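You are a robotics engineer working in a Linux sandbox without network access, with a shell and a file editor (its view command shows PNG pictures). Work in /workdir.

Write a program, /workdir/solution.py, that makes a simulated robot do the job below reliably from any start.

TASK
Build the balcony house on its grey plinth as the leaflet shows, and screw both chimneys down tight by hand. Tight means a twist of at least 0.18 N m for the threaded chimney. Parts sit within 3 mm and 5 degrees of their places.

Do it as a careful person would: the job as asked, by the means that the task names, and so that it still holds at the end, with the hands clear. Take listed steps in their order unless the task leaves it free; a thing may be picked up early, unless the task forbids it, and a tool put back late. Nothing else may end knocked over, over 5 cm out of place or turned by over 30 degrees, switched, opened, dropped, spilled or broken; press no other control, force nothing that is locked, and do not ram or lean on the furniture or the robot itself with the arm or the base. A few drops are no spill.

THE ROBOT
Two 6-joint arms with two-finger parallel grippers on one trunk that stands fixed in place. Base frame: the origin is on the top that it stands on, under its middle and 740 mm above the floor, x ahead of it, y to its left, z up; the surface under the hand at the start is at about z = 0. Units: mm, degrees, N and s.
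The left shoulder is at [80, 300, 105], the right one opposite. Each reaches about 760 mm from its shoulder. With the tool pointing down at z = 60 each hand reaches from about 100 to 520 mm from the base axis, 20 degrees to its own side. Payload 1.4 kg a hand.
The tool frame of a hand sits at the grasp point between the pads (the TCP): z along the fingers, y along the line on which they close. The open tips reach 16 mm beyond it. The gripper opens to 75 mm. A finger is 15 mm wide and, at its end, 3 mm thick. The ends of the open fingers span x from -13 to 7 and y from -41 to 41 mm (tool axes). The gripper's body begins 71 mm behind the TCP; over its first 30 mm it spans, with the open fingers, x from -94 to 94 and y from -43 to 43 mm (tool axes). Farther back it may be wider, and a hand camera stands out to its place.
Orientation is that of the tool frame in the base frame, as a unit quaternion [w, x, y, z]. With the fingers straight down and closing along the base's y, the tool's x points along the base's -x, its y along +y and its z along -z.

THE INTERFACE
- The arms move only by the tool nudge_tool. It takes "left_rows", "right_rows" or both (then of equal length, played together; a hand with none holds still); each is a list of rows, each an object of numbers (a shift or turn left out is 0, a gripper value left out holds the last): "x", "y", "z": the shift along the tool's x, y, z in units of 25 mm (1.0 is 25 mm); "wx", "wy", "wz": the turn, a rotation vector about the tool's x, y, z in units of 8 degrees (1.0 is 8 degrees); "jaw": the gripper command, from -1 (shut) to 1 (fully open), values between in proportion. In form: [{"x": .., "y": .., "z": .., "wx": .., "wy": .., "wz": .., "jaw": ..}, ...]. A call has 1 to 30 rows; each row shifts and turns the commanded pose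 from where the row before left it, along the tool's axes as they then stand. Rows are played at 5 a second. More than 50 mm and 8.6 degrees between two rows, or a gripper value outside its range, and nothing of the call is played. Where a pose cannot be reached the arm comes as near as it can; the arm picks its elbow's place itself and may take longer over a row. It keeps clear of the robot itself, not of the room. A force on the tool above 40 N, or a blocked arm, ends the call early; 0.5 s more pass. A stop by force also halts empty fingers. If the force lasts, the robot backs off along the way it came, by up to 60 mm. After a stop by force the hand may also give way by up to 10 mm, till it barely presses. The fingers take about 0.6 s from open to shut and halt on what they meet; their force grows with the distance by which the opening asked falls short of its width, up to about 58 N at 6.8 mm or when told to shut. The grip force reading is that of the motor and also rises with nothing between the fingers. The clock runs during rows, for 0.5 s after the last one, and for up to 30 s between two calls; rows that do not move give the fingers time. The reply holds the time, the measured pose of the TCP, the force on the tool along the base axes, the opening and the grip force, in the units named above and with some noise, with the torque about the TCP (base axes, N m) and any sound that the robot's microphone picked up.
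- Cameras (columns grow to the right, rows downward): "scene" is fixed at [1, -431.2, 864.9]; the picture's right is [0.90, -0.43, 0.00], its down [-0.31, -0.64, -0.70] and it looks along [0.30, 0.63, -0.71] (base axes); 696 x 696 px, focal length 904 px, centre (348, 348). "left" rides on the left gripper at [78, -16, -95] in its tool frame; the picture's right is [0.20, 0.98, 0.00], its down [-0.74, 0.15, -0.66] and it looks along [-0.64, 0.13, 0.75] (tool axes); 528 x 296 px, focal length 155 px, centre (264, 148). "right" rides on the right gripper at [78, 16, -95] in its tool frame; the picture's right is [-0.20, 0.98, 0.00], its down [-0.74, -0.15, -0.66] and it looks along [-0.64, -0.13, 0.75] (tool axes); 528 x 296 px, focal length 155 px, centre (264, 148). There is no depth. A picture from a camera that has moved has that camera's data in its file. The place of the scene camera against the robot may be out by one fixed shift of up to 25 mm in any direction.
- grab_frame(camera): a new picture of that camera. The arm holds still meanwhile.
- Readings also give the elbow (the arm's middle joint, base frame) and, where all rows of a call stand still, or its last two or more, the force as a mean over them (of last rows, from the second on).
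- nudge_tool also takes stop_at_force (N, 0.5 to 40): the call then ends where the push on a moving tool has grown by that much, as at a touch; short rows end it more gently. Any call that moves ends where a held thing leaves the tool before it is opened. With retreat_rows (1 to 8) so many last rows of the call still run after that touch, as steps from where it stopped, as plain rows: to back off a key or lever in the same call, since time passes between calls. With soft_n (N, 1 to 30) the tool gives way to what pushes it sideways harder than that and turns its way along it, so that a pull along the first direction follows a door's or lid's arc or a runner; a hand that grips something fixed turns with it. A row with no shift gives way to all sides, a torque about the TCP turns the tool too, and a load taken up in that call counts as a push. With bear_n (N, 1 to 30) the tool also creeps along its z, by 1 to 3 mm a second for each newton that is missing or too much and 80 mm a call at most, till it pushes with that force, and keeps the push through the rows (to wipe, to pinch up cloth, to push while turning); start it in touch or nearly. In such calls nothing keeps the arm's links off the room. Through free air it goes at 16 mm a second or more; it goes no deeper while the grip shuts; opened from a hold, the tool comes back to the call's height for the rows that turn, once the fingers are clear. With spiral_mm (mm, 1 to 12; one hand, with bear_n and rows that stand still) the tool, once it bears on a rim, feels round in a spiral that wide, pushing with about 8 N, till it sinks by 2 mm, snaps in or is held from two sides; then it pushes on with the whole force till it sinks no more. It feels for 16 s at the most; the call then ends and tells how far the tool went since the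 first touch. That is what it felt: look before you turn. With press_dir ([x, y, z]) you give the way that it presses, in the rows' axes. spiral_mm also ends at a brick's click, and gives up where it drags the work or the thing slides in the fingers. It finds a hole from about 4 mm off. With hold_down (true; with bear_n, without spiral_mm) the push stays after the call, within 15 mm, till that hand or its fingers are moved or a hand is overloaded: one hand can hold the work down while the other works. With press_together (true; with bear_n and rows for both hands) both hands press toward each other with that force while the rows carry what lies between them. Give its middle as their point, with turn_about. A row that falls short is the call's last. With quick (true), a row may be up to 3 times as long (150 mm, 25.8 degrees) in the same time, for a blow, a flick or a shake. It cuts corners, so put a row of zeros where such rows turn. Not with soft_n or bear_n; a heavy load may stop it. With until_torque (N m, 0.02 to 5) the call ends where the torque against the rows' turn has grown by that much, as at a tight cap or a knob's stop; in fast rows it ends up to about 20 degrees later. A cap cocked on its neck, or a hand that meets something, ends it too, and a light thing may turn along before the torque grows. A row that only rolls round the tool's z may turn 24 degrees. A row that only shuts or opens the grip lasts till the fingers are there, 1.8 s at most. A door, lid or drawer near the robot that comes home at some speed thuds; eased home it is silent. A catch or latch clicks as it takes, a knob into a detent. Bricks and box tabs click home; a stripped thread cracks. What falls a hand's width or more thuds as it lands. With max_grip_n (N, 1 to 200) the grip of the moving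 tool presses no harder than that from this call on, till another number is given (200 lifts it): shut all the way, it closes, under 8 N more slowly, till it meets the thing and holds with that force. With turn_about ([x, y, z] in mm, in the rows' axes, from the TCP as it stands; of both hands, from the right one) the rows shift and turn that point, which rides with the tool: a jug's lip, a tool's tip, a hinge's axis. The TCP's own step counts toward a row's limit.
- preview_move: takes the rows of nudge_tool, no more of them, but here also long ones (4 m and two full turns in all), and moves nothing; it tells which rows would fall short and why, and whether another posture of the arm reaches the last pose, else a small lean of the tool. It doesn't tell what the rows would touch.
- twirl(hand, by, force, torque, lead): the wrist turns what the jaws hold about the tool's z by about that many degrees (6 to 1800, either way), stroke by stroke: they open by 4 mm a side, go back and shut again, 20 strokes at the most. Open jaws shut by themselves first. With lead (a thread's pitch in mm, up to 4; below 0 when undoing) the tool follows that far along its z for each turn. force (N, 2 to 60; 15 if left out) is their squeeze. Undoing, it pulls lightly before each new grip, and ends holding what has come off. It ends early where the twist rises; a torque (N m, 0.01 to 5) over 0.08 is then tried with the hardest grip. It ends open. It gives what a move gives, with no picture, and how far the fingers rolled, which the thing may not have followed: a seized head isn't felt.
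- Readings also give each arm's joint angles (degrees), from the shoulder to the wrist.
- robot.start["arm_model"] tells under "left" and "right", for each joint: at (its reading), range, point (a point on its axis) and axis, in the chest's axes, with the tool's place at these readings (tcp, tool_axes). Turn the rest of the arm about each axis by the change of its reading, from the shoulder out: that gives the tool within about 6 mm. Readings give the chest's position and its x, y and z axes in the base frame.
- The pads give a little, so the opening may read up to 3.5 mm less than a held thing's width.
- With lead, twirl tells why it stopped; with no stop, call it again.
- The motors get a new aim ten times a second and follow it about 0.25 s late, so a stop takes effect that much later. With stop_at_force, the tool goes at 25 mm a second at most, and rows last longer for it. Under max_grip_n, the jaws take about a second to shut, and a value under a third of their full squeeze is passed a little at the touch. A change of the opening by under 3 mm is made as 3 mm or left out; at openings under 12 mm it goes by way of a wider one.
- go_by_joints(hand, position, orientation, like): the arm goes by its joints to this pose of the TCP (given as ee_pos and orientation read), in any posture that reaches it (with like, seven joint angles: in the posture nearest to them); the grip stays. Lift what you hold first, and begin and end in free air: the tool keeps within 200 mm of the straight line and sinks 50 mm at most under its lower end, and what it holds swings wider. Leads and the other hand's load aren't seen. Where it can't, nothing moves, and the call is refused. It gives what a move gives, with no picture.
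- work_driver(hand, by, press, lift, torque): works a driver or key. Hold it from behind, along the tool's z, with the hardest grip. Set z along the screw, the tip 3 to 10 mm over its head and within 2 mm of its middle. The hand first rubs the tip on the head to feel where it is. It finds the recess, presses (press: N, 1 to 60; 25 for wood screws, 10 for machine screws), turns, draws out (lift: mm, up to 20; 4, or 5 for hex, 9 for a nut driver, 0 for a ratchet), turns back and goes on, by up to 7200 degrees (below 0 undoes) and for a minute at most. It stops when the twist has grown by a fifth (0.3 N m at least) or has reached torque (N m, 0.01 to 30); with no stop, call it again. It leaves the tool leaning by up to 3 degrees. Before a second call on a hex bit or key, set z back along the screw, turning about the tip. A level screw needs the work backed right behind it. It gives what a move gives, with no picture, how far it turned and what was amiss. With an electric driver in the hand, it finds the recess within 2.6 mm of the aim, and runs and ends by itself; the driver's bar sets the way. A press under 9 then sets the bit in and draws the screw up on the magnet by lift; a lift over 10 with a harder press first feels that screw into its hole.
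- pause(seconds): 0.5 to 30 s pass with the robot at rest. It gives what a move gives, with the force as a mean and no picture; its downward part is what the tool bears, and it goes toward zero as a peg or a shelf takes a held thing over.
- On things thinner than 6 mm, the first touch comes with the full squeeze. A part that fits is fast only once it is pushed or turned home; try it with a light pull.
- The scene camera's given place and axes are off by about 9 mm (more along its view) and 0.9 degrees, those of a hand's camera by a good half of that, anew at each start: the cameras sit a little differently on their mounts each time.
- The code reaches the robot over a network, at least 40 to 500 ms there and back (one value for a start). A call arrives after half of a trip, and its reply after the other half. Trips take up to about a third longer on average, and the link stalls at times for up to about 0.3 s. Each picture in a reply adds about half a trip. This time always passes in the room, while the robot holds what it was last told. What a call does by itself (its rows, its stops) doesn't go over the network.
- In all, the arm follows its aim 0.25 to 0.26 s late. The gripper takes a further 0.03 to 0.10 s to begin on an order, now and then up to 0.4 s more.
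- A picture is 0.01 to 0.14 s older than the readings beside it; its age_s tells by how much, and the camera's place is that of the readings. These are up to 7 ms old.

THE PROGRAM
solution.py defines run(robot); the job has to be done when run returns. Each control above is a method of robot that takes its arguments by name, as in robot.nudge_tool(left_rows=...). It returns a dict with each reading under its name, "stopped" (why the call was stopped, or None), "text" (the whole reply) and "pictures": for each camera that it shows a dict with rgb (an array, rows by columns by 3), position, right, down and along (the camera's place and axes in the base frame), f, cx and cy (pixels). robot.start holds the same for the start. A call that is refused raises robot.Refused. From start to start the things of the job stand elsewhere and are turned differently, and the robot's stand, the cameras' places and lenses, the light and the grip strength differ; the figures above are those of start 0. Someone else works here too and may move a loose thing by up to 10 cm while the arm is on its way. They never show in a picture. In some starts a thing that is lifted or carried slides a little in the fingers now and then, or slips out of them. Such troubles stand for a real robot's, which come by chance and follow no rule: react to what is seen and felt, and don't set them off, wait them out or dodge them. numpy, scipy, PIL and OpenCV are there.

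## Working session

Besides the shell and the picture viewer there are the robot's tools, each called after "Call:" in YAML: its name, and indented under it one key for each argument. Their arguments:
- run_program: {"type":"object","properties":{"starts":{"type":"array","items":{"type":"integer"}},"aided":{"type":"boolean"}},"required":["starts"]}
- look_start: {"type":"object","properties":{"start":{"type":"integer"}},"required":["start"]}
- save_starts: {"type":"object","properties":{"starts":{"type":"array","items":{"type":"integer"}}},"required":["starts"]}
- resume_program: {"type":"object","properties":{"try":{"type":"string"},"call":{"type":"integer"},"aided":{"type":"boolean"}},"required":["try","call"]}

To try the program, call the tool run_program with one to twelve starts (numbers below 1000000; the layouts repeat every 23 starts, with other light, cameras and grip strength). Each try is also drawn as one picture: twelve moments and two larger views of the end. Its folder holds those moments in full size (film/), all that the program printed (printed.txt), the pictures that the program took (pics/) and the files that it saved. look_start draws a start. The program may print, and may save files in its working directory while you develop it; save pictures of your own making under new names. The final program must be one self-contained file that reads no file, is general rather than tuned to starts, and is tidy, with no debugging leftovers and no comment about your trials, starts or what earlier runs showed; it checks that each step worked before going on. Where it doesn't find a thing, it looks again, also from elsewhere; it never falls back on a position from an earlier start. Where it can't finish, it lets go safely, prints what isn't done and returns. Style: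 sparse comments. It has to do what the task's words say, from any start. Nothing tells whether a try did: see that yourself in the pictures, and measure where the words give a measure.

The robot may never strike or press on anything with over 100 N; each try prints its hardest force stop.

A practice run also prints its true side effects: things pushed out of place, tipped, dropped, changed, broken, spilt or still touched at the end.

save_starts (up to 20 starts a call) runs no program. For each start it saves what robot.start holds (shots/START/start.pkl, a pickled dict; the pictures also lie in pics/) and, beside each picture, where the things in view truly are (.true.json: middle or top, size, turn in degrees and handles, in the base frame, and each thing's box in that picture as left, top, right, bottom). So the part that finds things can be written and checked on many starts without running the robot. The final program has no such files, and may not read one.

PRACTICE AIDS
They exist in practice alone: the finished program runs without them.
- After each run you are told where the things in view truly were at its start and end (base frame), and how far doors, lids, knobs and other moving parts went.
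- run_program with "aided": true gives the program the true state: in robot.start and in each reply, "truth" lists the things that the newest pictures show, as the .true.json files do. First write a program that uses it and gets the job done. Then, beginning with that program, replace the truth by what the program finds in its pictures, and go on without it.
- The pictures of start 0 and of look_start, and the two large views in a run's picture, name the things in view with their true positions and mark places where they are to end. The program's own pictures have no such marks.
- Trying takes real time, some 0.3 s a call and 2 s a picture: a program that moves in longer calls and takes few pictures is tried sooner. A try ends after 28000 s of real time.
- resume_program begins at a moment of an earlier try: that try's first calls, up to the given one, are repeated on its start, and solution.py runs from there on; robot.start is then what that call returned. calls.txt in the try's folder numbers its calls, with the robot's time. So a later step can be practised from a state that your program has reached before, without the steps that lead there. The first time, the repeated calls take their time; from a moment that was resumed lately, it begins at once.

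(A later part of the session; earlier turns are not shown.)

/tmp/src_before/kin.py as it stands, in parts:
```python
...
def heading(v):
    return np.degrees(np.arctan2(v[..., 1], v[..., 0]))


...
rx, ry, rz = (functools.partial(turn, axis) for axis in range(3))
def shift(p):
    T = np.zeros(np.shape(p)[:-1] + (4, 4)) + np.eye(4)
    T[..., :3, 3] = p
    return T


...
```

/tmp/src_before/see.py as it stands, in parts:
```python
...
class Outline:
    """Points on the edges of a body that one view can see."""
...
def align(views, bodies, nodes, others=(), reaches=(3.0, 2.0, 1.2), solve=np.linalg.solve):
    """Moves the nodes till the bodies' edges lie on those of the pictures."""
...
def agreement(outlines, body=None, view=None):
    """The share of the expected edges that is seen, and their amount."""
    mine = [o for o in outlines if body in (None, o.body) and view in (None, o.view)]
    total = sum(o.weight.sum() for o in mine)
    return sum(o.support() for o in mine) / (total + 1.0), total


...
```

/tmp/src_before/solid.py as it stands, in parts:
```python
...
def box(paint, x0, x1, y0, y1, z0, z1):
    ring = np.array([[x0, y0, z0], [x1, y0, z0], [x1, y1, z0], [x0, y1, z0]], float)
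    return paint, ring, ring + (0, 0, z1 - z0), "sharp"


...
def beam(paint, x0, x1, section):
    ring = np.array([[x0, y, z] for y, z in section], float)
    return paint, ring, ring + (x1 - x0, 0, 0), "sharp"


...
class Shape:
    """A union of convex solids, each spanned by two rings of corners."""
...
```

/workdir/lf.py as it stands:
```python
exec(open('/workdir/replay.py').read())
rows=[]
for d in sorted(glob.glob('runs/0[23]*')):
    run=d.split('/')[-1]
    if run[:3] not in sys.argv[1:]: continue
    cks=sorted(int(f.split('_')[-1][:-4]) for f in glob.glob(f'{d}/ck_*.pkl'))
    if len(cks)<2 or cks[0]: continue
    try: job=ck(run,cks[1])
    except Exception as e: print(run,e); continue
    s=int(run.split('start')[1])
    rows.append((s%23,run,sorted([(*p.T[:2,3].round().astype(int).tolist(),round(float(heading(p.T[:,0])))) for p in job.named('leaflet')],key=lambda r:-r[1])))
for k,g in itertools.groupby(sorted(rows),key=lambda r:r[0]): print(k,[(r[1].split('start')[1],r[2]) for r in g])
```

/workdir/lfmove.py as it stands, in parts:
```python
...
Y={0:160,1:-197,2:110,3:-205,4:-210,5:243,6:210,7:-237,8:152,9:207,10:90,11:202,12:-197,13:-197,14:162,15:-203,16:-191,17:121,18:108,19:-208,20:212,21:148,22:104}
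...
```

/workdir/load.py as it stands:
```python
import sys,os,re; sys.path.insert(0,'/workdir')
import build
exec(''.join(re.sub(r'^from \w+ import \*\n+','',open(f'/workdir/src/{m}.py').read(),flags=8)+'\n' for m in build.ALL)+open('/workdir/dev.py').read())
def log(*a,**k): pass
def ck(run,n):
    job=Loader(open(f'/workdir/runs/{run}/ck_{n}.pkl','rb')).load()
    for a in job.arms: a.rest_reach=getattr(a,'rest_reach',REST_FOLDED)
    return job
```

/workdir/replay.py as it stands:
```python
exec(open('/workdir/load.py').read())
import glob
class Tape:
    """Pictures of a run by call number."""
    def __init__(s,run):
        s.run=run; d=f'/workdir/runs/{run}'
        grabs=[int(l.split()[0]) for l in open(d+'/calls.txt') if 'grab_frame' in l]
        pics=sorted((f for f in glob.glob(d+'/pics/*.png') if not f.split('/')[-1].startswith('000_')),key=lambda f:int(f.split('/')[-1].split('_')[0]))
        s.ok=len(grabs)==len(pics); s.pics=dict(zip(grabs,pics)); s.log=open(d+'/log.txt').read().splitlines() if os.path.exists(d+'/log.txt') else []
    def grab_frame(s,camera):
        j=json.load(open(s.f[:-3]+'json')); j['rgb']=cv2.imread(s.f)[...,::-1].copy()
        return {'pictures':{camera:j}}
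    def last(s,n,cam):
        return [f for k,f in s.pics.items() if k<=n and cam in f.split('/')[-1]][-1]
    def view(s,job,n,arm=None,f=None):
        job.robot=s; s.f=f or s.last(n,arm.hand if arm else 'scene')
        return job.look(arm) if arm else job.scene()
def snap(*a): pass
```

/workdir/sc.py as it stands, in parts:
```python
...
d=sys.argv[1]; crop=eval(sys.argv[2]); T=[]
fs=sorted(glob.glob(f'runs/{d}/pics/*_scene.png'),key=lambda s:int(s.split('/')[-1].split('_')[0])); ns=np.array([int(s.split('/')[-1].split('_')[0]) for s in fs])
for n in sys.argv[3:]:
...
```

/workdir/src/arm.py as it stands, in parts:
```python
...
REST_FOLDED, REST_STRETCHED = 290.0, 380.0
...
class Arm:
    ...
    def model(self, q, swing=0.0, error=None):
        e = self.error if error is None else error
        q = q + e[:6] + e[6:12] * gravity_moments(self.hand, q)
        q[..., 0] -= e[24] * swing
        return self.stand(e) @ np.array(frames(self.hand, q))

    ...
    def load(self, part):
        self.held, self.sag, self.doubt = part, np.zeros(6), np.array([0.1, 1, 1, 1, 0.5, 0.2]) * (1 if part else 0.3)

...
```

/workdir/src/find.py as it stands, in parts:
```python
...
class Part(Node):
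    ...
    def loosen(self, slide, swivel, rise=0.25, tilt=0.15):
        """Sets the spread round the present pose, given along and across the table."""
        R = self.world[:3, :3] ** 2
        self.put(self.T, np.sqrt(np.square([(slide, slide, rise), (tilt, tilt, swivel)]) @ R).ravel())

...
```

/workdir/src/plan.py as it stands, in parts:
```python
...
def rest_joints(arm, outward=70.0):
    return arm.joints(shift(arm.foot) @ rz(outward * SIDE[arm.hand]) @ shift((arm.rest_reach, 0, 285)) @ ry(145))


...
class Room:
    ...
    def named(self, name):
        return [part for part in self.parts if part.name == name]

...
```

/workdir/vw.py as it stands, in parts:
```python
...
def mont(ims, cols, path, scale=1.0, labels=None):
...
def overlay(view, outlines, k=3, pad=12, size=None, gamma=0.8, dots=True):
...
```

```bash
cd /workdir && cat src/see.py; ls shots | tr '\n' ' '; grep -h -o '"name": "leaflet"[^}]*' shots/*/pics/*scene*.true.json | head -3; ls shots/0 shots/0/pics
```

```text
from parts import *

# ---------------------------------------------------------------- pictures and model fitting

OPPONENT = np.array([[1 / 3, 1 / 3, 1 / 3], [1.0, -1.0, 0.0], [-0.45, -0.45, 0.9]], np.float32)
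# Log colours against the table's: lightness and its spread, hue, saturation, its change with
# lightness, its spread, and the spread across the hue.
TONES = {NOTHING: (-0.1, 0.25, -55, 0.0, 0.0, 0.016, 0.02),
         WHITE: (0.3, 0.36, -56, 0.055, -0.08, 0.022, 0.02),
         STONE: (-0.2, 0.28, -53, 0.16, -0.06, 0.034, 0.02),
         BLUE: (-1.0, 0.55, 113, 0.42, -0.08, 0.17, 0.06),
         RED: (-0.8, 0.55, -29, 0.89, -0.22, 0.22, 0.045),
         BROWN: (-0.85, 0.3, -44, 0.6, -0.3, 0.1, 0.035),
         CLAY: (-0.4, 0.33, -40, 0.72, -0.22, 0.085, 0.03),
         GREEN: (-0.57, 0.5, -139, 0.27, -0.14, 0.085, 0.08),
         YELLOW: (-0.15, 0.45, -72, 0.55, -0.31, 0.11, 0.04),
         WOOD: (-0.27, 0.38, -57, 0.5, -0.12, 0.075, 0.028)}
SHADED = 0.3


def camera_pose(picture):
    u, _, v = np.linalg.svd(np.array([picture["right"], picture["down"], picture["along"]]).T)
    T = shift(picture["position"])
    T[:3, :3] = u @ v
    return T


def lookup(image, uv, how=cv2.INTER_LINEAR):
    flat = (uv.reshape(-1, 2) - 0.5).clip(-9, 9999)
    grid = np.zeros((len(flat) // 128 * 128 + 128, 2), np.float32)
    grid[:len(flat)] = flat
    out = cv2.remap(image, grid.reshape(-1, 128, 2), None, how, borderMode=cv2.BORDER_REPLICATE)
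    return out.reshape(len(grid), -1)[:len(flat)].reshape(uv.shape[:-1] + image.shape[2:])


def lattice(*ranges):
    return np.stack(np.meshgrid(*ranges, indexing="ij"), -1).astype(float)


def log_colour(rgb):
    return np.log(rgb + np.float32(8)) @ OPPONENT.T


class View:
    def __init__(self, picture, node, robot_bodies=(), grey=None):
        self.rgb, self.f = np.asarray(picture["rgb"]), picture["f"]
        self.centre = np.array([picture["cx"], picture["cy"]])
        self.size = np.array(self.rgb.shape[1::-1])
        self.node, self.robot_bodies, self.grey = node, list(robot_bodies), grey

    @property
    def eye(self):
        return self.node.world[:3, 3]

    @property
    @functools.lru_cache(3)
    def image(self):
        return cv2.GaussianBlur(cv2.transform(self.rgb.astype(np.float32), OPPONENT), (0, 0), 0.55)

    @property
    @functools.lru_cache(2)
    def grain(self):
        """The edges' strength and direction, the angle doubled."""
        gx, gy = (cv2.Sobel(self.image, -1, *d, scale=1 / 8) for d in ((1, 0), (0, 1)))
        xx, yy, xy = (cv2.transform(a, np.ones((1, 3))) for a in (gx * gx, gy * gy, gx * gy))
        k = 1 / (xx + yy + (0.06 * (self.image[..., 0] + 30)) ** 2)
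        return cv2.merge([(xx - yy) * k, 2 * xy * k])

    @property
    @functools.lru_cache(2)
    def paint_maps(self):
        return np.concatenate([(255 * self.paints(rows)).astype(np.uint8) for rows in
                               np.array_split(cv2.GaussianBlur(self.rgb, (0, 0), 0.7), 12)], 1)

    def paints(self, rgb):
        """How likely each paint is for these colours."""
        light, a, b = np.moveaxis(log_colour(rgb) - np.float32(self.grey), -1, 0).copy()
        odds = np.zeros((ROBOT + 1,) + light.shape, np.float32)
        for paint, (l0, dl, hue, s0, slope, ds, dh) in TONES.items():
            c, s = math.cos(math.radians(hue)), math.sin(math.radians(hue))
            miss = (((light - l0) / dl) ** 2 + ((c * a + s * b - s0 - slope * (light - l0)) / ds) ** 2
                    + ((c * b - s * a) / dh) ** 2)
            odds[paint] = (dl * ds * dh) ** -0.7 / np.square(np.square(1 + miss / 5))
        odds /= odds.sum(0) + 0.5
        odds[PAPER], odds[DARK] = odds[WHITE], light < -0.5
        return odds

    def table_colours(self):
        uv = lattice(*(np.arange(3, n, 7) for n in self.size)).reshape(-1, 2)
        rays = self.rays(uv)
        p = self.eye - rays * self.eye[2] / np.minimum(rays[:, 2:], -1e-3)
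        top = (abs(p[:, :2] - (290, 0)) < (240, 600)).all(1)
        return log_colour(lookup(self.rgb, uv[top][cast(self.eye, rays[top], self.robot_bodies)[3] < 0]))

    def project(self, P):
        c = apply(inv(self.node.world), P)
        return c[..., :2] / np.maximum(c[..., 2:], 1e-3) * self.f + self.centre

    def rays(self, uv):
        d = np.concatenate([(uv - self.centre) / self.f, np.ones(uv.shape[:-1] + (1,))], -1)
        return unit(d) @ self.node.world[:3, :3].T

    def within(self, uv, rim=3):
        return ((uv > rim) & (uv < self.size - rim)).all(-1)


def commonest_grey(colours):
    colours = colours[(norm(colours[:, 1:]) < 0.22) & (colours[:, 0] > 3.8)]
    some = colours[::len(colours) // 400 + 1] / (0.3, 0.02, 0.02)
    crowd = norm(some[:, None] - some) < 1
    return some[crowd[crowd.sum(1).argmax()]].mean(0) * (0.3, 0.02, 0.02)


class Outline:
    """Points on the edges of a body that one view can see."""

    def __init__(self, view, body, others=(), gap=2.5):
        self.view, self.body = view, body
        shape, W = body.shape, body.world
        eye = apply(inv(W), view.eye)
        front1, front2 = (((eye - shape.a) * n).sum(1) > 0 for n in (shape.n1, shape.n2))
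        edge = np.nonzero(np.where(shape.round, front1 != front2, front1 | front2))[0]
        a, b = shape.a[edge] - eye, shape.b[edge] - eye
        la, lb, length = norm(a), norm(b), norm(unit(a) - unit(b)) * view.f / gap
        count = np.ceil(length + 1e-6).astype(int)
        i = np.repeat(np.arange(len(edge)), count)
        s = (np.arange(len(i)) - (np.cumsum(count) - count)[i] + 0.5) / count[i]
        s = s * la[i] / (s * la[i] + (1 - s) * lb[i])
        self.points, self.along = shape.a[edge[i]] + (b - a)[i] * s[:, None], unit(b - a)[i]
        self.weight = (length / count)[i] * np.where(apply(W, self.points)[:, 2] < 1, SHADED, 1)
        self.inward = np.zeros(len(i))
        uv, n = self.pixels()
        shown = view.within(uv) & (length[i] > 0.08)
        self.keep(shown)
        rays = view.rays(uv[shown] + n[shown] * np.array([0, -0.2, 0.2, -1.9, 1.9])[:, None, None])
        bodies = list(dict.fromkeys([body, *others, *view.robot_bodies])) if shown.any() else []
        depth, paint, normal, which = cast(view.eye, rays.reshape(-1, 3), bodies)
        depth, paint, which = (x.reshape(5, len(self.points)) for x in (depth, paint, which))
        normal = normal.reshape(rays.shape)

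        def differ(j, k, limit):
            bent = ((normal[j] * normal[k]).sum(1) < limit) & (paint[j] != NOTHING)
            return (paint[j] != paint[k]) | bent

        reach = norm(self.points - eye)
        self.weight *= np.where(paint[1] != paint[2], 1.0, 0.5)
        self.weight *= np.where(differ(1, 3, -0.2) | differ(2, 4, -0.2), 0.3, 1.0)
        sharp = ~shape.round[edge[i][shown]]
        self.weight *= np.where((differ(1, 3, 0.5) | differ(2, 4, 0.5)) & sharp, 0.5, 1.0)
        main = (which == 0) & (paint == shape.paint[0])
        self.inward = 1.0 * main[2] - main[1]
        hidden = ((paint == ROBOT) & (which > 0) & (depth < reach + 3)).any(0)
        self.keep((depth[0] > reach - 0.2) & differ(1, 2, 0.85) & ~hidden)
        self.anchor = self.pixels()[0]

    def keep(self, mask):
        for name in ("points", "along", "weight", "inward"):
            setattr(self, name, getattr(self, name)[mask])

    def pixels(self):
        uv, ahead = self.view.project(apply(self.body.world, [self.points, self.points + 0.05 * self.along]))
        return uv, unit(ahead - uv)[:, ::-1] * (-1, 1)

    def match(self, reach):
        """Finds the picture's edge across each point, within about reach pixels."""
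        uv, n = self.pixels()
        s = np.arange(-math.ceil(2 * reach) - 3, math.ceil(2 * reach) + 4) * 0.5
        line = uv[:, None] + n[:, None] * s[:, None]
        side = 1.1 * (n[:, ::-1] * (1, -1))[:, None]
        taps = lookup(self.view.image, np.array([line - side, line, line + side]), cv2.INTER_CUBIC)
        mean = taps.mean(0)
        slope, skew = norm(mean[:, 2:] - mean[:, :-2]), norm(taps[2] - taps[0])[:, 2:-2] / 2.2
        left, mid, right = slope[:, :-2], slope[:, 1:-1], slope[:, 2:]
        force = (mid - skew - 1.0).clip(0) / (mean[:, 2:-2, 0].clip(0) + 30)
        force = force / (force + 0.045) * ((mid >= left) & (mid > right))
        best = (force * np.exp(-(s[2:-2] / reach) ** 2 * 0.7)).argmax(1)
        left, mid, right, self.force = (x[np.arange(len(uv)), best] for x in (left, mid, right, force))
        offset = s[2:-2][best] + (0.25 * (right - left) / (2 * mid - left - right + 1e-6)).clip(-0.3, 0.3)
        self.normal, self.target = n, uv + n * offset[:, None]

    def residual(self):
        P, C = apply(self.body.world, self.points), self.view.node.world
        c = (P - C[:3, 3]) @ C[:3, :3]
        z = np.maximum(c[:, 2:], 1.0)
        x = c[:, :2] / z
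        miss = ((x * self.view.f + self.view.centre - self.target) * self.normal).sum(1)
        pull = np.c_[self.normal, -(self.normal * x).sum(1)] * self.view.f / z @ C[:3, :3].T
        return miss, P, pull

    def support(self):
        miss = self.residual()[0]
        return (self.weight * (self.force / 0.45).clip(0, 1) * np.exp(-(miss / 0.8) ** 2)).sum()


def normal_equations(outlines, nodes, scale):
    H = np.diag(np.concatenate([node.spread for node in nodes]) ** -2.0)
    g = H @ twist(np.array([inv(node.prior) @ node.T for node in nodes])).ravel()
    for o in outlines:
        carriers = o.body.chain()
        moving = [k for k, node in enumerate(nodes) if (node in carriers) != (node in o.view.node.chain())]
        if not moving:
            continue
        miss, P, pull = o.residual()
        w = o.weight * o.force / (1 + (miss / scale) ** 2) ** 2 / (0.45 * scale + 0.2) ** 2
        J = []
        for k in moving:
            W = nodes[k].world
            along = pull @ W[:3, :3] * (1 if nodes[k] in carriers else -1)
            J += [along, np.radians(np.cross((P - W[:3, 3]) @ W[:3, :3], along))]
        J, columns = np.hstack(J), (6 * np.array(moving)[:, None] + np.arange(6)).ravel()
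        H[np.ix_(columns, columns)] += J.T @ (J * w[:, None])
        g[columns] += J.T @ (w * miss)
    return H, g


def align(views, bodies, nodes, others=(), reaches=(3.0, 2.0, 1.2), solve=np.linalg.solve):
    """Moves the nodes till the bodies' edges lie on those of the pictures."""
    others = [*bodies, *others]
    outlines = [Outline(v, b, others) for v in views for b in bodies]
    for reach in reaches:
        outlines = [o if abs(o.pixels()[0] - o.anchor).max() < 1.5 else Outline(o.view, o.body, others)
                    for o in outlines if len(o.points)]
        outlines = [o for o in outlines if len(o.points)]
        for o in outlines:
            o.match(reach)
        for scale in (1.1 * reach, 0.6 * reach):
            steps = untwist(-solve(*normal_equations(outlines, nodes, scale)).reshape(-1, 6))
            for node, step in zip(nodes, steps):
                node.T = node.T @ step
    return outlines


def agreement(outlines, body=None, view=None):
    """The share of the expected edges that is seen, and their amount."""
    mine = [o for o in outlines if body in (None, o.body) and view in (None, o.view)]
    total = sum(o.weight.sum() for o in mine)
    return sum(o.support() for o in mine) / (total + 1.0), total


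def colour_agreement(views, body, others):
    """The share of a body that shows its own paint, small patches counting for more."""
    seen, expected = np.zeros((2, ROBOT + 1))
    for view in views:
        uv = view.project(apply(body.world, body.shape.corners)).clip(0, view.size)
        low, high = uv.min(0), uv.max(0)
        uv = lattice(*np.linspace(low, high, 20).T).reshape(-1, 2)
        _, paint, _, which = cast(view.eye, view.rays(uv), [body, *others, *view.robot_bodies])
        uv, paint = uv[which == 0], paint[which == 0]
        area = np.prod(high - low) ** 0.75
        np.add.at(expected, paint, area)
        odds = view.paints(lookup(view.rgb, uv))[paint, np.arange(len(uv))]
        np.add.at(seen, paint, area * np.minimum(2 * odds, 1))
    weight = np.sqrt(expected)
    weight[STEEL] = 0
    return (seen / (expected + 1e-9)) @ weight / (weight.sum() + 1e-9)


def paint_lead(views, a, b, others):
    """How much better the first of two bodies suits the pixels where they would look different."""
    leads = [np.zeros(30)]
    for view in views:
        uv = view.project(np.concatenate([apply(body.world, body.shape.corners) for body in (a, b)])).clip(0, view.size)
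        uv = lattice(*(np.arange(low, high + 1, 1.5) for low, high in zip(uv.min(0), uv.max(0)))).reshape(-1, 2)
        paints = np.array([cast(view.eye, view.rays(uv), [body, *others, *view.robot_bodies])[1] for body in (a, b)])
        odds = np.log(view.paints(lookup(view.rgb, uv))[paints, np.arange(len(uv))] + 0.05)
        leads.append((odds[0] - odds[1])[paints[0] != paints[1]])
    return np.concatenate(leads).mean()


class Matcher:
    """Scores many poses at once against a picture's edges and the borders of one paint."""

    def __init__(self, view, paint=None):
        self.view, self.field, self.blurred = view, view.grain, {}
        if paint is not None:
            area = view.paint_maps[paint].astype(np.float32) / 255
            slopes = [cv2.Sobel(area, -1, *d, scale=0.4) for d in ((1, 0), (0, 1))]
            self.field = cv2.merge([view.grain, *slopes])

    def search(self, bodies, node, spread, others=(), blurs=(3.5, 2.4, 1.6, 1.0), count=2000):
        view = self.view
        outlines = [Outline(view, b, [*bodies, *others], gap=4) for b in bodies]
        P, n, w, inward = (np.concatenate(x) for x in zip(*[
            (apply(o.body.world, o.points), o.pixels()[1], o.weight, o.inward) for o in outlines]))
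        if len(P) < 4:
            return 0.0
        some = np.argsort(-w * RANDOM.uniform(0.3, 1, len(w)))[:80 + 12 * len(bodies)]
        wanted = np.c_[n[:, 0] ** 2 - n[:, 1] ** 2, 2 * n.prod(1), n * inward[:, None]] * w[:, None]
        wanted = np.float32(wanted[some, :self.field.shape[2]] / (w[some].sum() + 1.5)).ravel()
        local = np.float32(np.c_[apply(inv(node.world), P[some]), np.ones(len(some))].T)
        lens = np.c_[np.eye(3, 2) * view.f, np.r_[view.centre - 0.5, 1], np.zeros(3)]
        lens = lens @ inv(view.node.world) @ node.world
        x, spread = np.zeros((1, 6)), np.array(spread, float)
        for level, blur in enumerate(blurs):
            if blur not in self.blurred:
                self.blurred[blur] = cv2.GaussianBlur(self.field, (0, 0), blur)
            tries = count // 3 if level else count
            x = np.r_[x, x[np.arange(tries) % len(x)] + RANDOM.normal(size=(tries, 6)) * spread]
            c = (np.float32(lens @ untwist(x)).reshape(-1, 4) @ local).reshape(len(x), 3, -1)
            z = np.maximum(c[:, 2], 1)
            found = cv2.remap(self.blurred[blur], c[:, 0] / z, c[:, 1] / z, cv2.INTER_LINEAR)
            score = found.reshape(len(x), -1) @ wanted
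            x, spread = x[np.argsort(-score)[:max(3, count // 80 >> level)]], spread * (0.5 if level else 0.3)
        node.T = node.T @ (inv(untwist(x[0])) if node in view.node.chain() else untwist(x[0]))
        return score.max()
0 1 10 100 11 12 13 14 15 16 17 18 19 2 20 21 22 23 24 25 3 31 4 5 54 6 7 77 8 9 shots/0:
pics
start.pkl

shots/0/pics:
000_left.json
000_left.png
000_left.true.json
000_right.json
000_right.png
000_right.true.json
000_scene.json
000_scene.png
000_scene.true.json
```

```bash
cd /workdir; cat > lfwhen.py <<'E'
import sys,glob,json,cv2,numpy as np
exec(open('lfmove.py').read().splitlines()[2])
sift=cv2.SIFT_create()
for d in sys.argv[1:]:
    fs=sorted(glob.glob(f'runs/{d}/pics/*_scene.png'),key=lambda s:int(s.split('/')[-1].split('_')[0]))[2:]
    s=int(d.split('start')[1]); j=json.load(open(fs[0][:-3]+'json')); x0,y0=640,Y[s%23]
    P=np.array([(x0-96,y0-200,10),(x0-96,y0+200,10),(x0+38,y0+200,255),(x0+38,y0-200,255)])-j['position']
    uv=np.c_[P@j['right'],P@j['down']]/(P@j['along'])[:,None]*j['f']+(j['cx'],j['cy'])
    A=cv2.imread(fs[0],0); ka,da=sift.detectAndCompute(A,cv2.fillConvexPoly(0*A,np.int32(uv),255)); last=0; out=[]
    for f0,f in zip(fs,fs[1:]):
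        kb,db=sift.detectAndCompute(cv2.imread(f,0),None)
        g=[a for a,b in cv2.BFMatcher().knnMatch(da,db,2) if a.distance<0.7*b.distance]
        D=np.percentile([np.hypot(*np.subtract(ka[a.queryIdx].pt,kb[a.trainIdx].pt)) for a in g]+[999],70)
        if abs(D-last)>2+0.2*last: out.append(f"{f0.split('/')[-1][:-10]}->{f.split('/')[-1][:-10]}:{D:.0f}"); last=D
    print(d,out[:8])
E
python lfwhen.py 037_start157 036_start139 033_start116 025_start93 022_start70 020_start51
```

```text
037_start157 ['009->113:41', '123->131:0', '354->357:31', '357->367:0', '467->480:28', '480->485:0', '563->567:88', '567->572:0']
036_start139 ['467->477:3', '477->494:13']
033_start116 ['437->452:6']
025_start93 ['682->694:7', '694->709:16']
022_start70 ['521->530:5', '530->542:11']
020_start51 ['238->261:4']
```

```bash
cd /workdir && python - <<'E'
import cv2,glob,numpy as np
T=[]
for d,ns in (('037_start157',(9,9999)),('036_start139',(477,494)),('033_start116',(437,452)),('025_start93',(694,709)),('022_start70',(530,542)),('020_start51',(238,261))):
    fs=sorted(glob.glob(f'runs/{d}/pics/*_scene.png'),key=lambda s:int(s.split('/')[-1].split('_')[0])); N=np.array([int(s.split('/')[-1].split('_')[0]) for s in fs])
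    for n in ns:
        f=fs[abs(N-n).argmin()]; im=cv2.resize(cv2.imread(f)[100:600,196:696],(380,380),interpolation=cv2.INTER_AREA)
        cv2.putText(im,d[9:]+' '+f.split('/')[-1][:-10],(5,18),0,0.6,(0,255,0),2); T.append(im)
cv2.imwrite('v/m.jpg',np.vstack([np.hstack(T[k:k+4]) for k in range(0,len(T),4)]))
E
```

```text
(no output)
```

View /workdir/v/m.jpg

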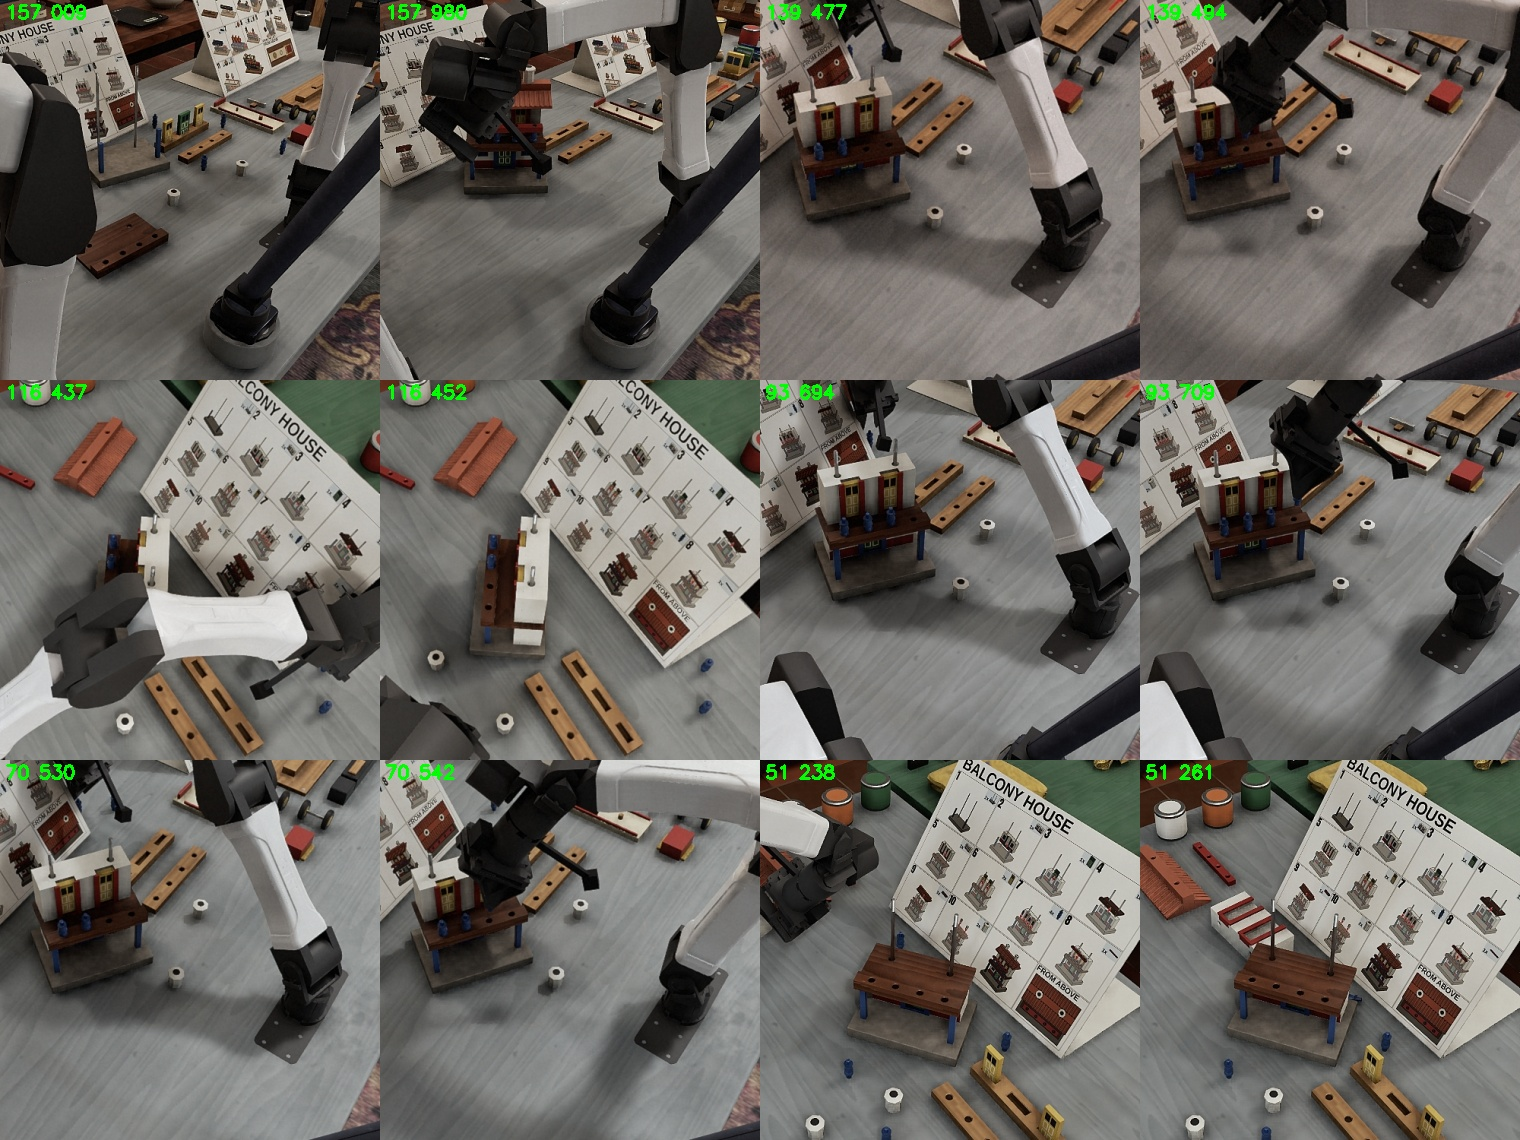

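```bash
cd /workdir && sed -n 1,200p dev.py | cut -c1-260; python - <<'E'
import glob,json
seen={}
for f in glob.glob('shots/*/pics/*.true.json'):
    j=json.load(open(f)); s=int(f.split('/')[1])
    for t in (j if isinstance(j,list) else j.get('things',[])):
        if 'leaflet' in json.dumps(t): seen[(s%23,str(t.get('middle')))]={k:v for k,v in t.items() if k!='box'}
for k in sorted(seen): print(k[0],seen[k])
E
```

```text
import pickle, time, json, sys, io, traceback
cv2.setNumThreads(1)
np.set_printoptions(precision=2, suppress=True, linewidth=220, legacy='1.25')
sys.path.insert(0, '/workdir')
from vw import overlay, mont
NAME={'house plinth':'plinth','ground storey':'ground storey','upper storey':'upper storey','balcony floor':'floor','tiled roof':'roof','handrail':'handrail','baluster':'baluster','threaded chimney':'chimney','house door':'door','balcony shutter':'shutter'}
import ctypes; TRIM = ctypes.CDLL(None).malloc_trim
class Enough(BaseException): pass
class Proxy:
    def __init__(s, robot): s.r = robot; s.n = 0; s.start = robot.start; s.Refused = robot.Refused; s.clock = 0; s.truth = None
    def __getattr__(s, name):
        def call(**k):
            if os.path.exists('/workdir/STOP') or os.path.exists('STOP'): raise Enough('stop file')
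            TRIM(0)
            out = getattr(s.r, name)(**k); s.n += 1; s.clock = out.get('clock', s.clock); s.truth = out.get('truth', s.truth)
            TRUTH.append((s.n, [(NAME[t['name']], t['centre'], t['yaw']) for t in s.truth or [] if t['name'] in NAME]))
            if out.get('stopped'): log('STOPPED', out['stopped'])
            for line in out.get('text', '').splitlines():
                if not line.startswith(('clock', 'left_', 'right_', 'chest', 'stopped', 'stops so far')) and 'joints allow' not in line and name != 'grab_frame': log('HEARD', line[:200])
            return out
        return call
PROXY = None; TRUTH = []
def log(*a, level=1):
    a = [round(float(x), 2) if isinstance(x, (float, np.floating)) else np.array(x, float) if isinstance(x, tuple) else x for x in a]
    with open('log.txt', 'a') as f: print(f'[{PROXY.n} {PROXY.clock:.0f}s cpu{time.process_time():.0f}]' if level == 1 else '    ', *a, file=f)
def snap(tag, views, outlines=()):
    mont([overlay(v, outlines, size=(520, 400)) for v in views], 3, f's_{PROXY.n:04d}_{tag.replace(" ", "")}.jpg')
class Saver(pickle.Pickler):
    def persistent_id(s, o):
        if isinstance(o, Proxy): return 'PROXY'
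        if isinstance(o, type) and globals().get(o.__name__) is o: return o.__name__
        if isinstance(o, Shape):
            for k, v in SHAPES.items():
                if v is o: return 'shape:' + k
class Loader(pickle.Unpickler):
    def persistent_load(s, k): return SHAPES[k[6:]] if k.startswith('shape:') else globals()[k]
def save(o, name):
    with open(name, 'wb') as f: Saver(f).dump(o)
def checkpoint(job):
    job.dev_shots = None; save(job, f'ck_{PROXY.n}.pkl')
def versus_truth(job):
    out = []
    for p in job.parts:
        c = [t for t in PROXY.truth or [] if NAME.get(t['name']) == p.name]
        if c:
            t = min(c, key=lambda t: norm(p.middle - t['centre'])); d = p.middle - t['centre']
            out.append(f"{p.name[:3]} {d[0]:.0f},{d[1]:.0f},{d[2]:.0f}" + (f"/{wrap(heading(p.world[:, 0]) - t['yaw'], 360 / SYMMETRY.get(p.name, 1)):.0f}" if p.name != 'baluster' else ''))
    log('vs truth', ' | '.join(out))
def relative_truth(job, part, step):
    tr = PROXY.truth or []
    pl = [t for t in tr if t['name'] == 'house plinth']; c = [t for t in tr if NAME.get(t['name']) == part.name]
    if pl and c:
        t = min(c, key=lambda t: norm(part.middle - t['centre'])); P = shift(np.subtract(pl[0]['centre'], (0, 0, 106))) @ rz(pl[0]['yaw'])
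        seat = apply(inv(job.plinth.world) @ job.seat(step), part.shape.middle)
        log('   TRUE rel', apply(inv(P), t['centre']) - seat, wrap(t['yaw'] - pl[0]['yaw']), 'tilt', t.get('tilt'), 'est', apply(inv(job.plinth.world), part.middle) - seat, rotvec((inv(job.plinth.world) @ part.world)[:3, :3]) if part.name not in SYMMETRY else 
MOVES = []
def record(arm, n): MOVES.append((PROXY.n, arm.hand, n, getattr(arm, 'wanted', arm.q), arm.q, arm.aim, arm.sag, arm.force, arm.held.name if arm.held else None))
def keep_views(job, views):
    if len([f for f in os.listdir('.') if f.startswith('views_')]) < 8: save((job, views, PROXY.truth), f'views_{PROXY.n}.pkl')
def final_truth(job):
    seen = {}
    for t in PROXY.truth or []: seen[t['name'], tuple(t['centre'])] = t
    pl = [t for t in seen.values() if t['name'] == 'house plinth'][0]
    P = shift(np.subtract(pl['centre'], (0, 0, 106))) @ rz(pl['yaw'])
    log('FINAL', ' | '.join(f"{NAME[t['name']][:3]} {np.round(apply(inv(P), t['centre']), 1)} {wrap(t['yaw'] - pl['yaw']):.0f} t{t.get('tilt')}" for t in seen.values() if t['name'] in NAME))
CFG = json.load(open('/workdir/cfg.json'))
START = os.getcwd().split('start')[-1]
LUCK = np.random.default_rng([CFG.get('seed', 0), int(START) if START.isdigit() else 0])
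_haul, _advance = Job.haul, Job.advance
def haul(self, arm, tool, droop=0.0):
    name = arm.held.name; self.dev_drops = getattr(self, 'dev_drops', [])
    if self.dev_drops.count(name) < CFG.get('inject', {}).get(START, []).count(name[:3]) and self.leg.final:
        self.dev_drops.append(name)
        path = self.low_route(arm, tool, droop); k = min(len(path) - 2, int(len(path) * LUCK.uniform(0.4, 1.4)))
        arm.play(path[:k]); log('INJECT', name, k, len(path), arm.held.middle)
        arm.play(path[k:k + 2], arm.width + 12); arm.jaws(0)
        raise Setback('injected drop')
    _haul(self, arm, tool, droop)
def advance(self, step):
    if STEPS.index(step) >= CFG.get('steps', 99) or PROXY.clock > CFG.get('clock', 1e9): raise Enough('enough')
    if CFG.get('noscrew') and START in CFG['noscrew'] and step in self.fitted: return self.tight.add(step)
    self.dev_shoves = getattr(self, 'dev_shoves', [])
    if START in CFG.get('shove', []) and step.name in getattr(self, 'dev_drops', []) and step.name not in self.dev_shoves:
        c = [p for p in self.loose() if p.name == step.name]
        if c: self.dev_shoves.append(step.name); self.shove_next = True; raise Stuck(c[-1])
    _advance(self, step)
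Job.haul, Job.advance = haul, advance
def run(robot):
    global PROXY
    PROXY = Proxy(robot)
    try:
        if robot.start.get('clock', 1) > 0:
            f = open('/workdir/resume.txt').read().split(); PROXY.n = int(f[1])
            job = Loader(open(f'/workdir/runs/{f[0]}/ck_{f[1]}.pkl', 'rb')).load()
            job.amiss = set()
            if CFG.get('recover'): job.recover(job.undone()[0])
            if CFG.get('confirm'): job.confirm(list(job.fitted)[-1])
        else:
            job = Job(PROXY)
        job.build()
        job.finish()
        if PROXY.truth and not job.undone(): final_truth(job)
    except (Exception, Enough): log(traceback.format_exc())
    pickle.dump(MOVES, open('moves.pkl', 'wb')); pickle.dump(TRUTH, open('truth.pkl', 'wb'))
```

```bash
cd /workdir && python - <<'E'
import glob,json
seen={}
j=json.load(open('shots/7/pics/000_right.true.json')); print(type(j), list(j)[:5] if isinstance(j,dict) else '')
def walk(o):
    if isinstance(o,dict):
        if 'leaflet' in str(o.get('name','')): yield o
        else:
            for v in o.values(): yield from walk(v)
    elif isinstance(o,list):
        for v in o: yield from walk(v)
for f in glob.glob('shots/*/pics/*.true.json'):
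    s=int(f.split('/')[1])
    for t in walk(json.load(open(f))): seen[(s%23,str(t.get('centre')))]={k:v for k,v in t.items() if k!='box'}
for k in sorted(seen): print(k[0],seen[k])
E
grep -l leaflet shots/*/pics/*.true.json | head; cat vw.py
```

```text
<class 'dict'> ['time_s', 'things']
import cv2, numpy as np
def mont(ims, cols, path, scale=1.0, labels=None):
    ims=[cv2.resize(np.ascontiguousarray(i),None,fx=scale,fy=scale,interpolation=cv2.INTER_CUBIC if scale>1 else cv2.INTER_AREA) if scale!=1 else i.copy() for i in ims]
    h=max(i.shape[0] for i in ims); w=max(i.shape[1] for i in ims)
    rows=(len(ims)+cols-1)//cols
    M=np.zeros((rows*h,cols*w,3),np.uint8)
    for k,i in enumerate(ims):
        i=np.ascontiguousarray(i)
        if labels: cv2.putText(i,str(labels[k]),(3,14),0,0.5,(255,255,0),1)
        M[k//cols*h:k//cols*h+i.shape[0],k%cols*w:k%cols*w+i.shape[1]]=i
    cv2.imwrite(path,M[...,::-1])
def overlay(view, outlines, k=3, pad=12, size=None, gamma=0.8, dots=True):
    uv=[o.pixels()[0] for o in outlines if o.view is view and len(o.points)]
    if not uv: uv=[np.array([[0,0],view.size],float)]
    uv=np.concatenate(uv); lo=uv.min(0)-pad; hi=uv.max(0)+pad
    if size: k=min(size[0]/(hi-lo)[0],size[1]/(hi-lo)[1],9); c=(lo+hi)/2; lo=c-np.array(size)/k/2; wh=size
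    else: wh=tuple(((hi-lo)*k).astype(int))
    M=np.array([[k,0,(0.5-lo[0])*k-0.5],[0,k,(0.5-lo[1])*k-0.5]])
    im=(255*(cv2.warpAffine(view.rgb,M,wh,flags=cv2.INTER_CUBIC)/255)**gamma).astype(np.uint8)
    if dots:
        for p in (uv-lo)*k-0.5: cv2.circle(im,(int(p[0]*8),int(p[1]*8)),7,(0,255,0),-1,cv2.LINE_AA,3)
    return im
```

```bash
cd /workdir && cat >> replay.py <<'E'
def survey_of(run):
    """The job after its survey, with the survey's hand views and the parked scene view."""
    n=sorted(int(f.split('_')[-1][:-4]) for f in glob.glob(f'/workdir/runs/{run}/ck_*.pkl'))[1]
    job=ck(run,n); t=Tape(run); arms={a.hand:a for a in job.arms}; views=[]
    def parked():
        for a in job.arms: a.rest_reach=REST_FOLDED; a.q=rest_joints(a); a.node.T=a.model(a.q)[-1]; a.width=75
    ks=[k for k in t.pics if k<=n]
    for k in ks:
        hand=t.pics[k].split('_')[-1][:-4]
        if hand in arms and k+1 not in t.pics:
            parked(); views.append(t.view(job,k,arms[hand],t.pics[k]))
    parked(); scene=t.view(job,0,None,[t.pics[k] for k in ks if 'scene' in t.pics[k]][1])
    return job,views,scene
E
cat > t11.py <<'E'
exec(open('/workdir/replay.py').read())
job,views,scene=survey_of('036_start145')
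L=job.named('leaflet'); L=max(L,key=lambda p:p.T[1,3]); print(L.T[:2,3],len(views))
L.T=shift((611,-237,0))@rz(-94)
O=sorted([Outline(v,L,job.parts) for v in views],key=lambda o:-o.weight.sum())
print([round(o.weight.sum()) for o in O])
O=[Outline(scene,L,job.parts)]+O[:15:3]
mont([overlay(o.view,[o],size=(620,460)) for o in O],3,'v/m.jpg')
E
timeout 200 python t11.py
```

```text
[ 628.71 -228.52] 31
[114, 113, 112, 96, 95, 91, 91, 87, 84, 83, 81, 75, 74, 69, 67, 62, 61, 61, 58, 51, 47, 24, 0, 0, 0, 0, 0, 0, 0, 0, 0]
```

View /workdir/v/m.jpg

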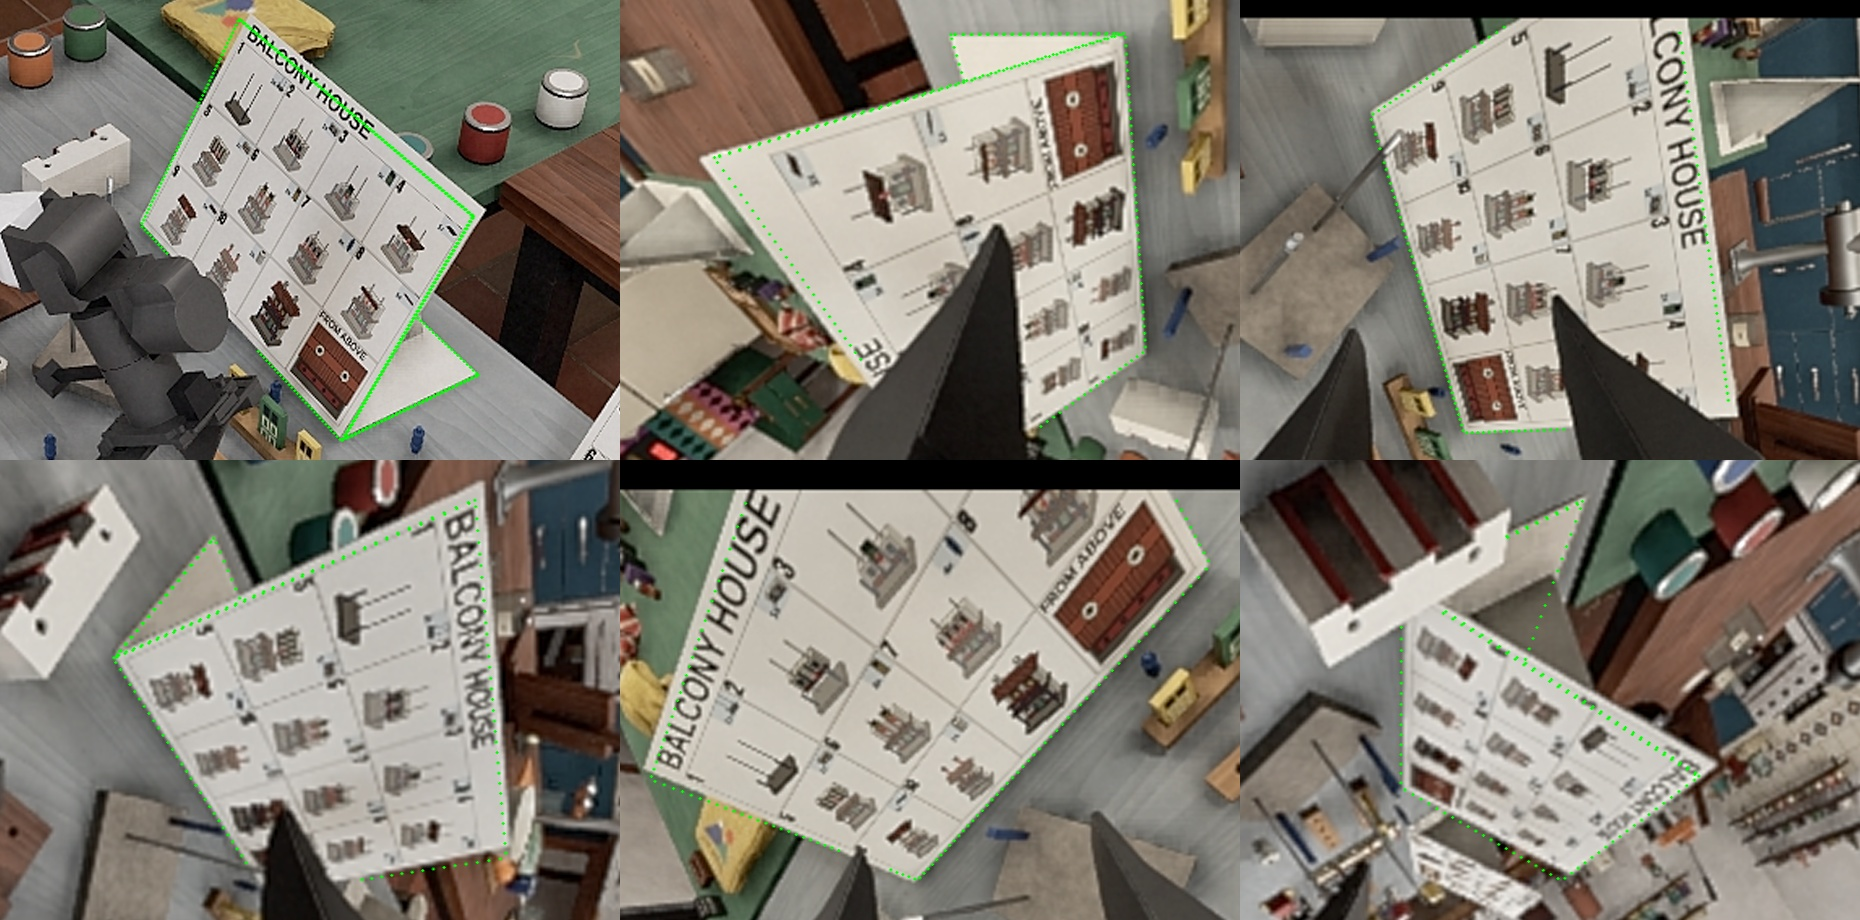

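```bash
cd /workdir && cat > t11.py <<'E'
exec(open('/workdir/replay.py').read())
job,views,scene=survey_of('036_start145')
L=job.named('leaflet'); L=max(L,key=lambda p:p.T[1,3])
T0=shift((611,-237,0))@rz(-94); L.T=T0
V=[scene]+sorted(views,key=lambda v:-Outline(v,L,job.parts).weight.sum())[:16]
def trial(yt,zt,half=210,y0=-96.5):
    L.shape=Shape([beam(PAPER,-half,half,[(y0,0),(y0+2.5,0),(yt+2,zt-1),(yt,zt)]),box(PAPER,-half,half,-90,96.5,0,1.5)])
    L.T=T0; L.loosen(3,1); O=align(V,[L],[L],job.parts,(3,2,1.5)); return round(agreement(O)[0],2),O
for zt in (261,265,269): print(zt,[(yt,trial(yt,zt)[0]) for yt in range(44,68,3)])
print([(h,trial(56,265,h)[0]) for h in (208,210,212,214)])
print([(h,trial(56,265,210,h)[0]) for h in (-99,-98,-96.5,-95)])
_,O=trial(56,265); print(L.T[:2,3],heading(L.T[:,0]))
mont([overlay(o.view,[o],size=(620,460)) for o in O[:16:3]],3,'v/m.jpg')
E
timeout 400 python t11.py
```

```text
261 [(44, 0.61), (47, 0.58), (50, 0.57), (53, 0.7), (56, 0.74), (59, 0.68), (62, 0.62), (65, 0.58)]
265 [(44, 0.71), (47, 0.77), (50, 0.78), (53, 0.74), (56, 0.7), (59, 0.68), (62, 0.68), (65, 0.6)]
269 [(44, 0.7), (47, 0.68), (50, 0.65), (53, 0.64), (56, 0.68), (59, 0.58), (62, 0.45), (65, 0.49)]
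[(208, 0.54), (210, 0.7), (212, 0.73), (214, 0.66)]
[(-99, 0.7), (-98, 0.7), (-96.5, 0.7), (-95, 0.71)]
[ 610.39 -234.36] -94.00670384572675
```

```bash
cd /workdir && sed -i -e '/^for zt in/,$d' t11.py && cat >> t11.py <<'E'
for zt in (263,265,267): print(zt,[(yt,h,trial(yt,zt,h)[0]) for yt in (47,49,51) for h in (210,211.5)])
_,O=trial(49,265,211); print(L.T[:2,3],heading(L.T[:,0]))
mont([overlay(o.view,[o],size=(620,460)) for o in O[:16:3]],3,'v/m.jpg')
E
timeout 400 python t11.py
```

```text
263 [(47, 210, 0.69), (47, 211.5, 0.72), (49, 210, 0.75), (49, 211.5, 0.8), (51, 210, 0.78), (51, 211.5, 0.84)]
265 [(47, 210, 0.77), (47, 211.5, 0.82), (49, 210, 0.78), (49, 211.5, 0.84), (51, 210, 0.77), (51, 211.5, 0.83)]
267 [(47, 210, 0.76), (47, 211.5, 0.82), (49, 210, 0.74), (49, 211.5, 0.79), (51, 210, 0.71), (51, 211.5, 0.76)]
[ 611.15 -235.03] -94.14235343942468
```

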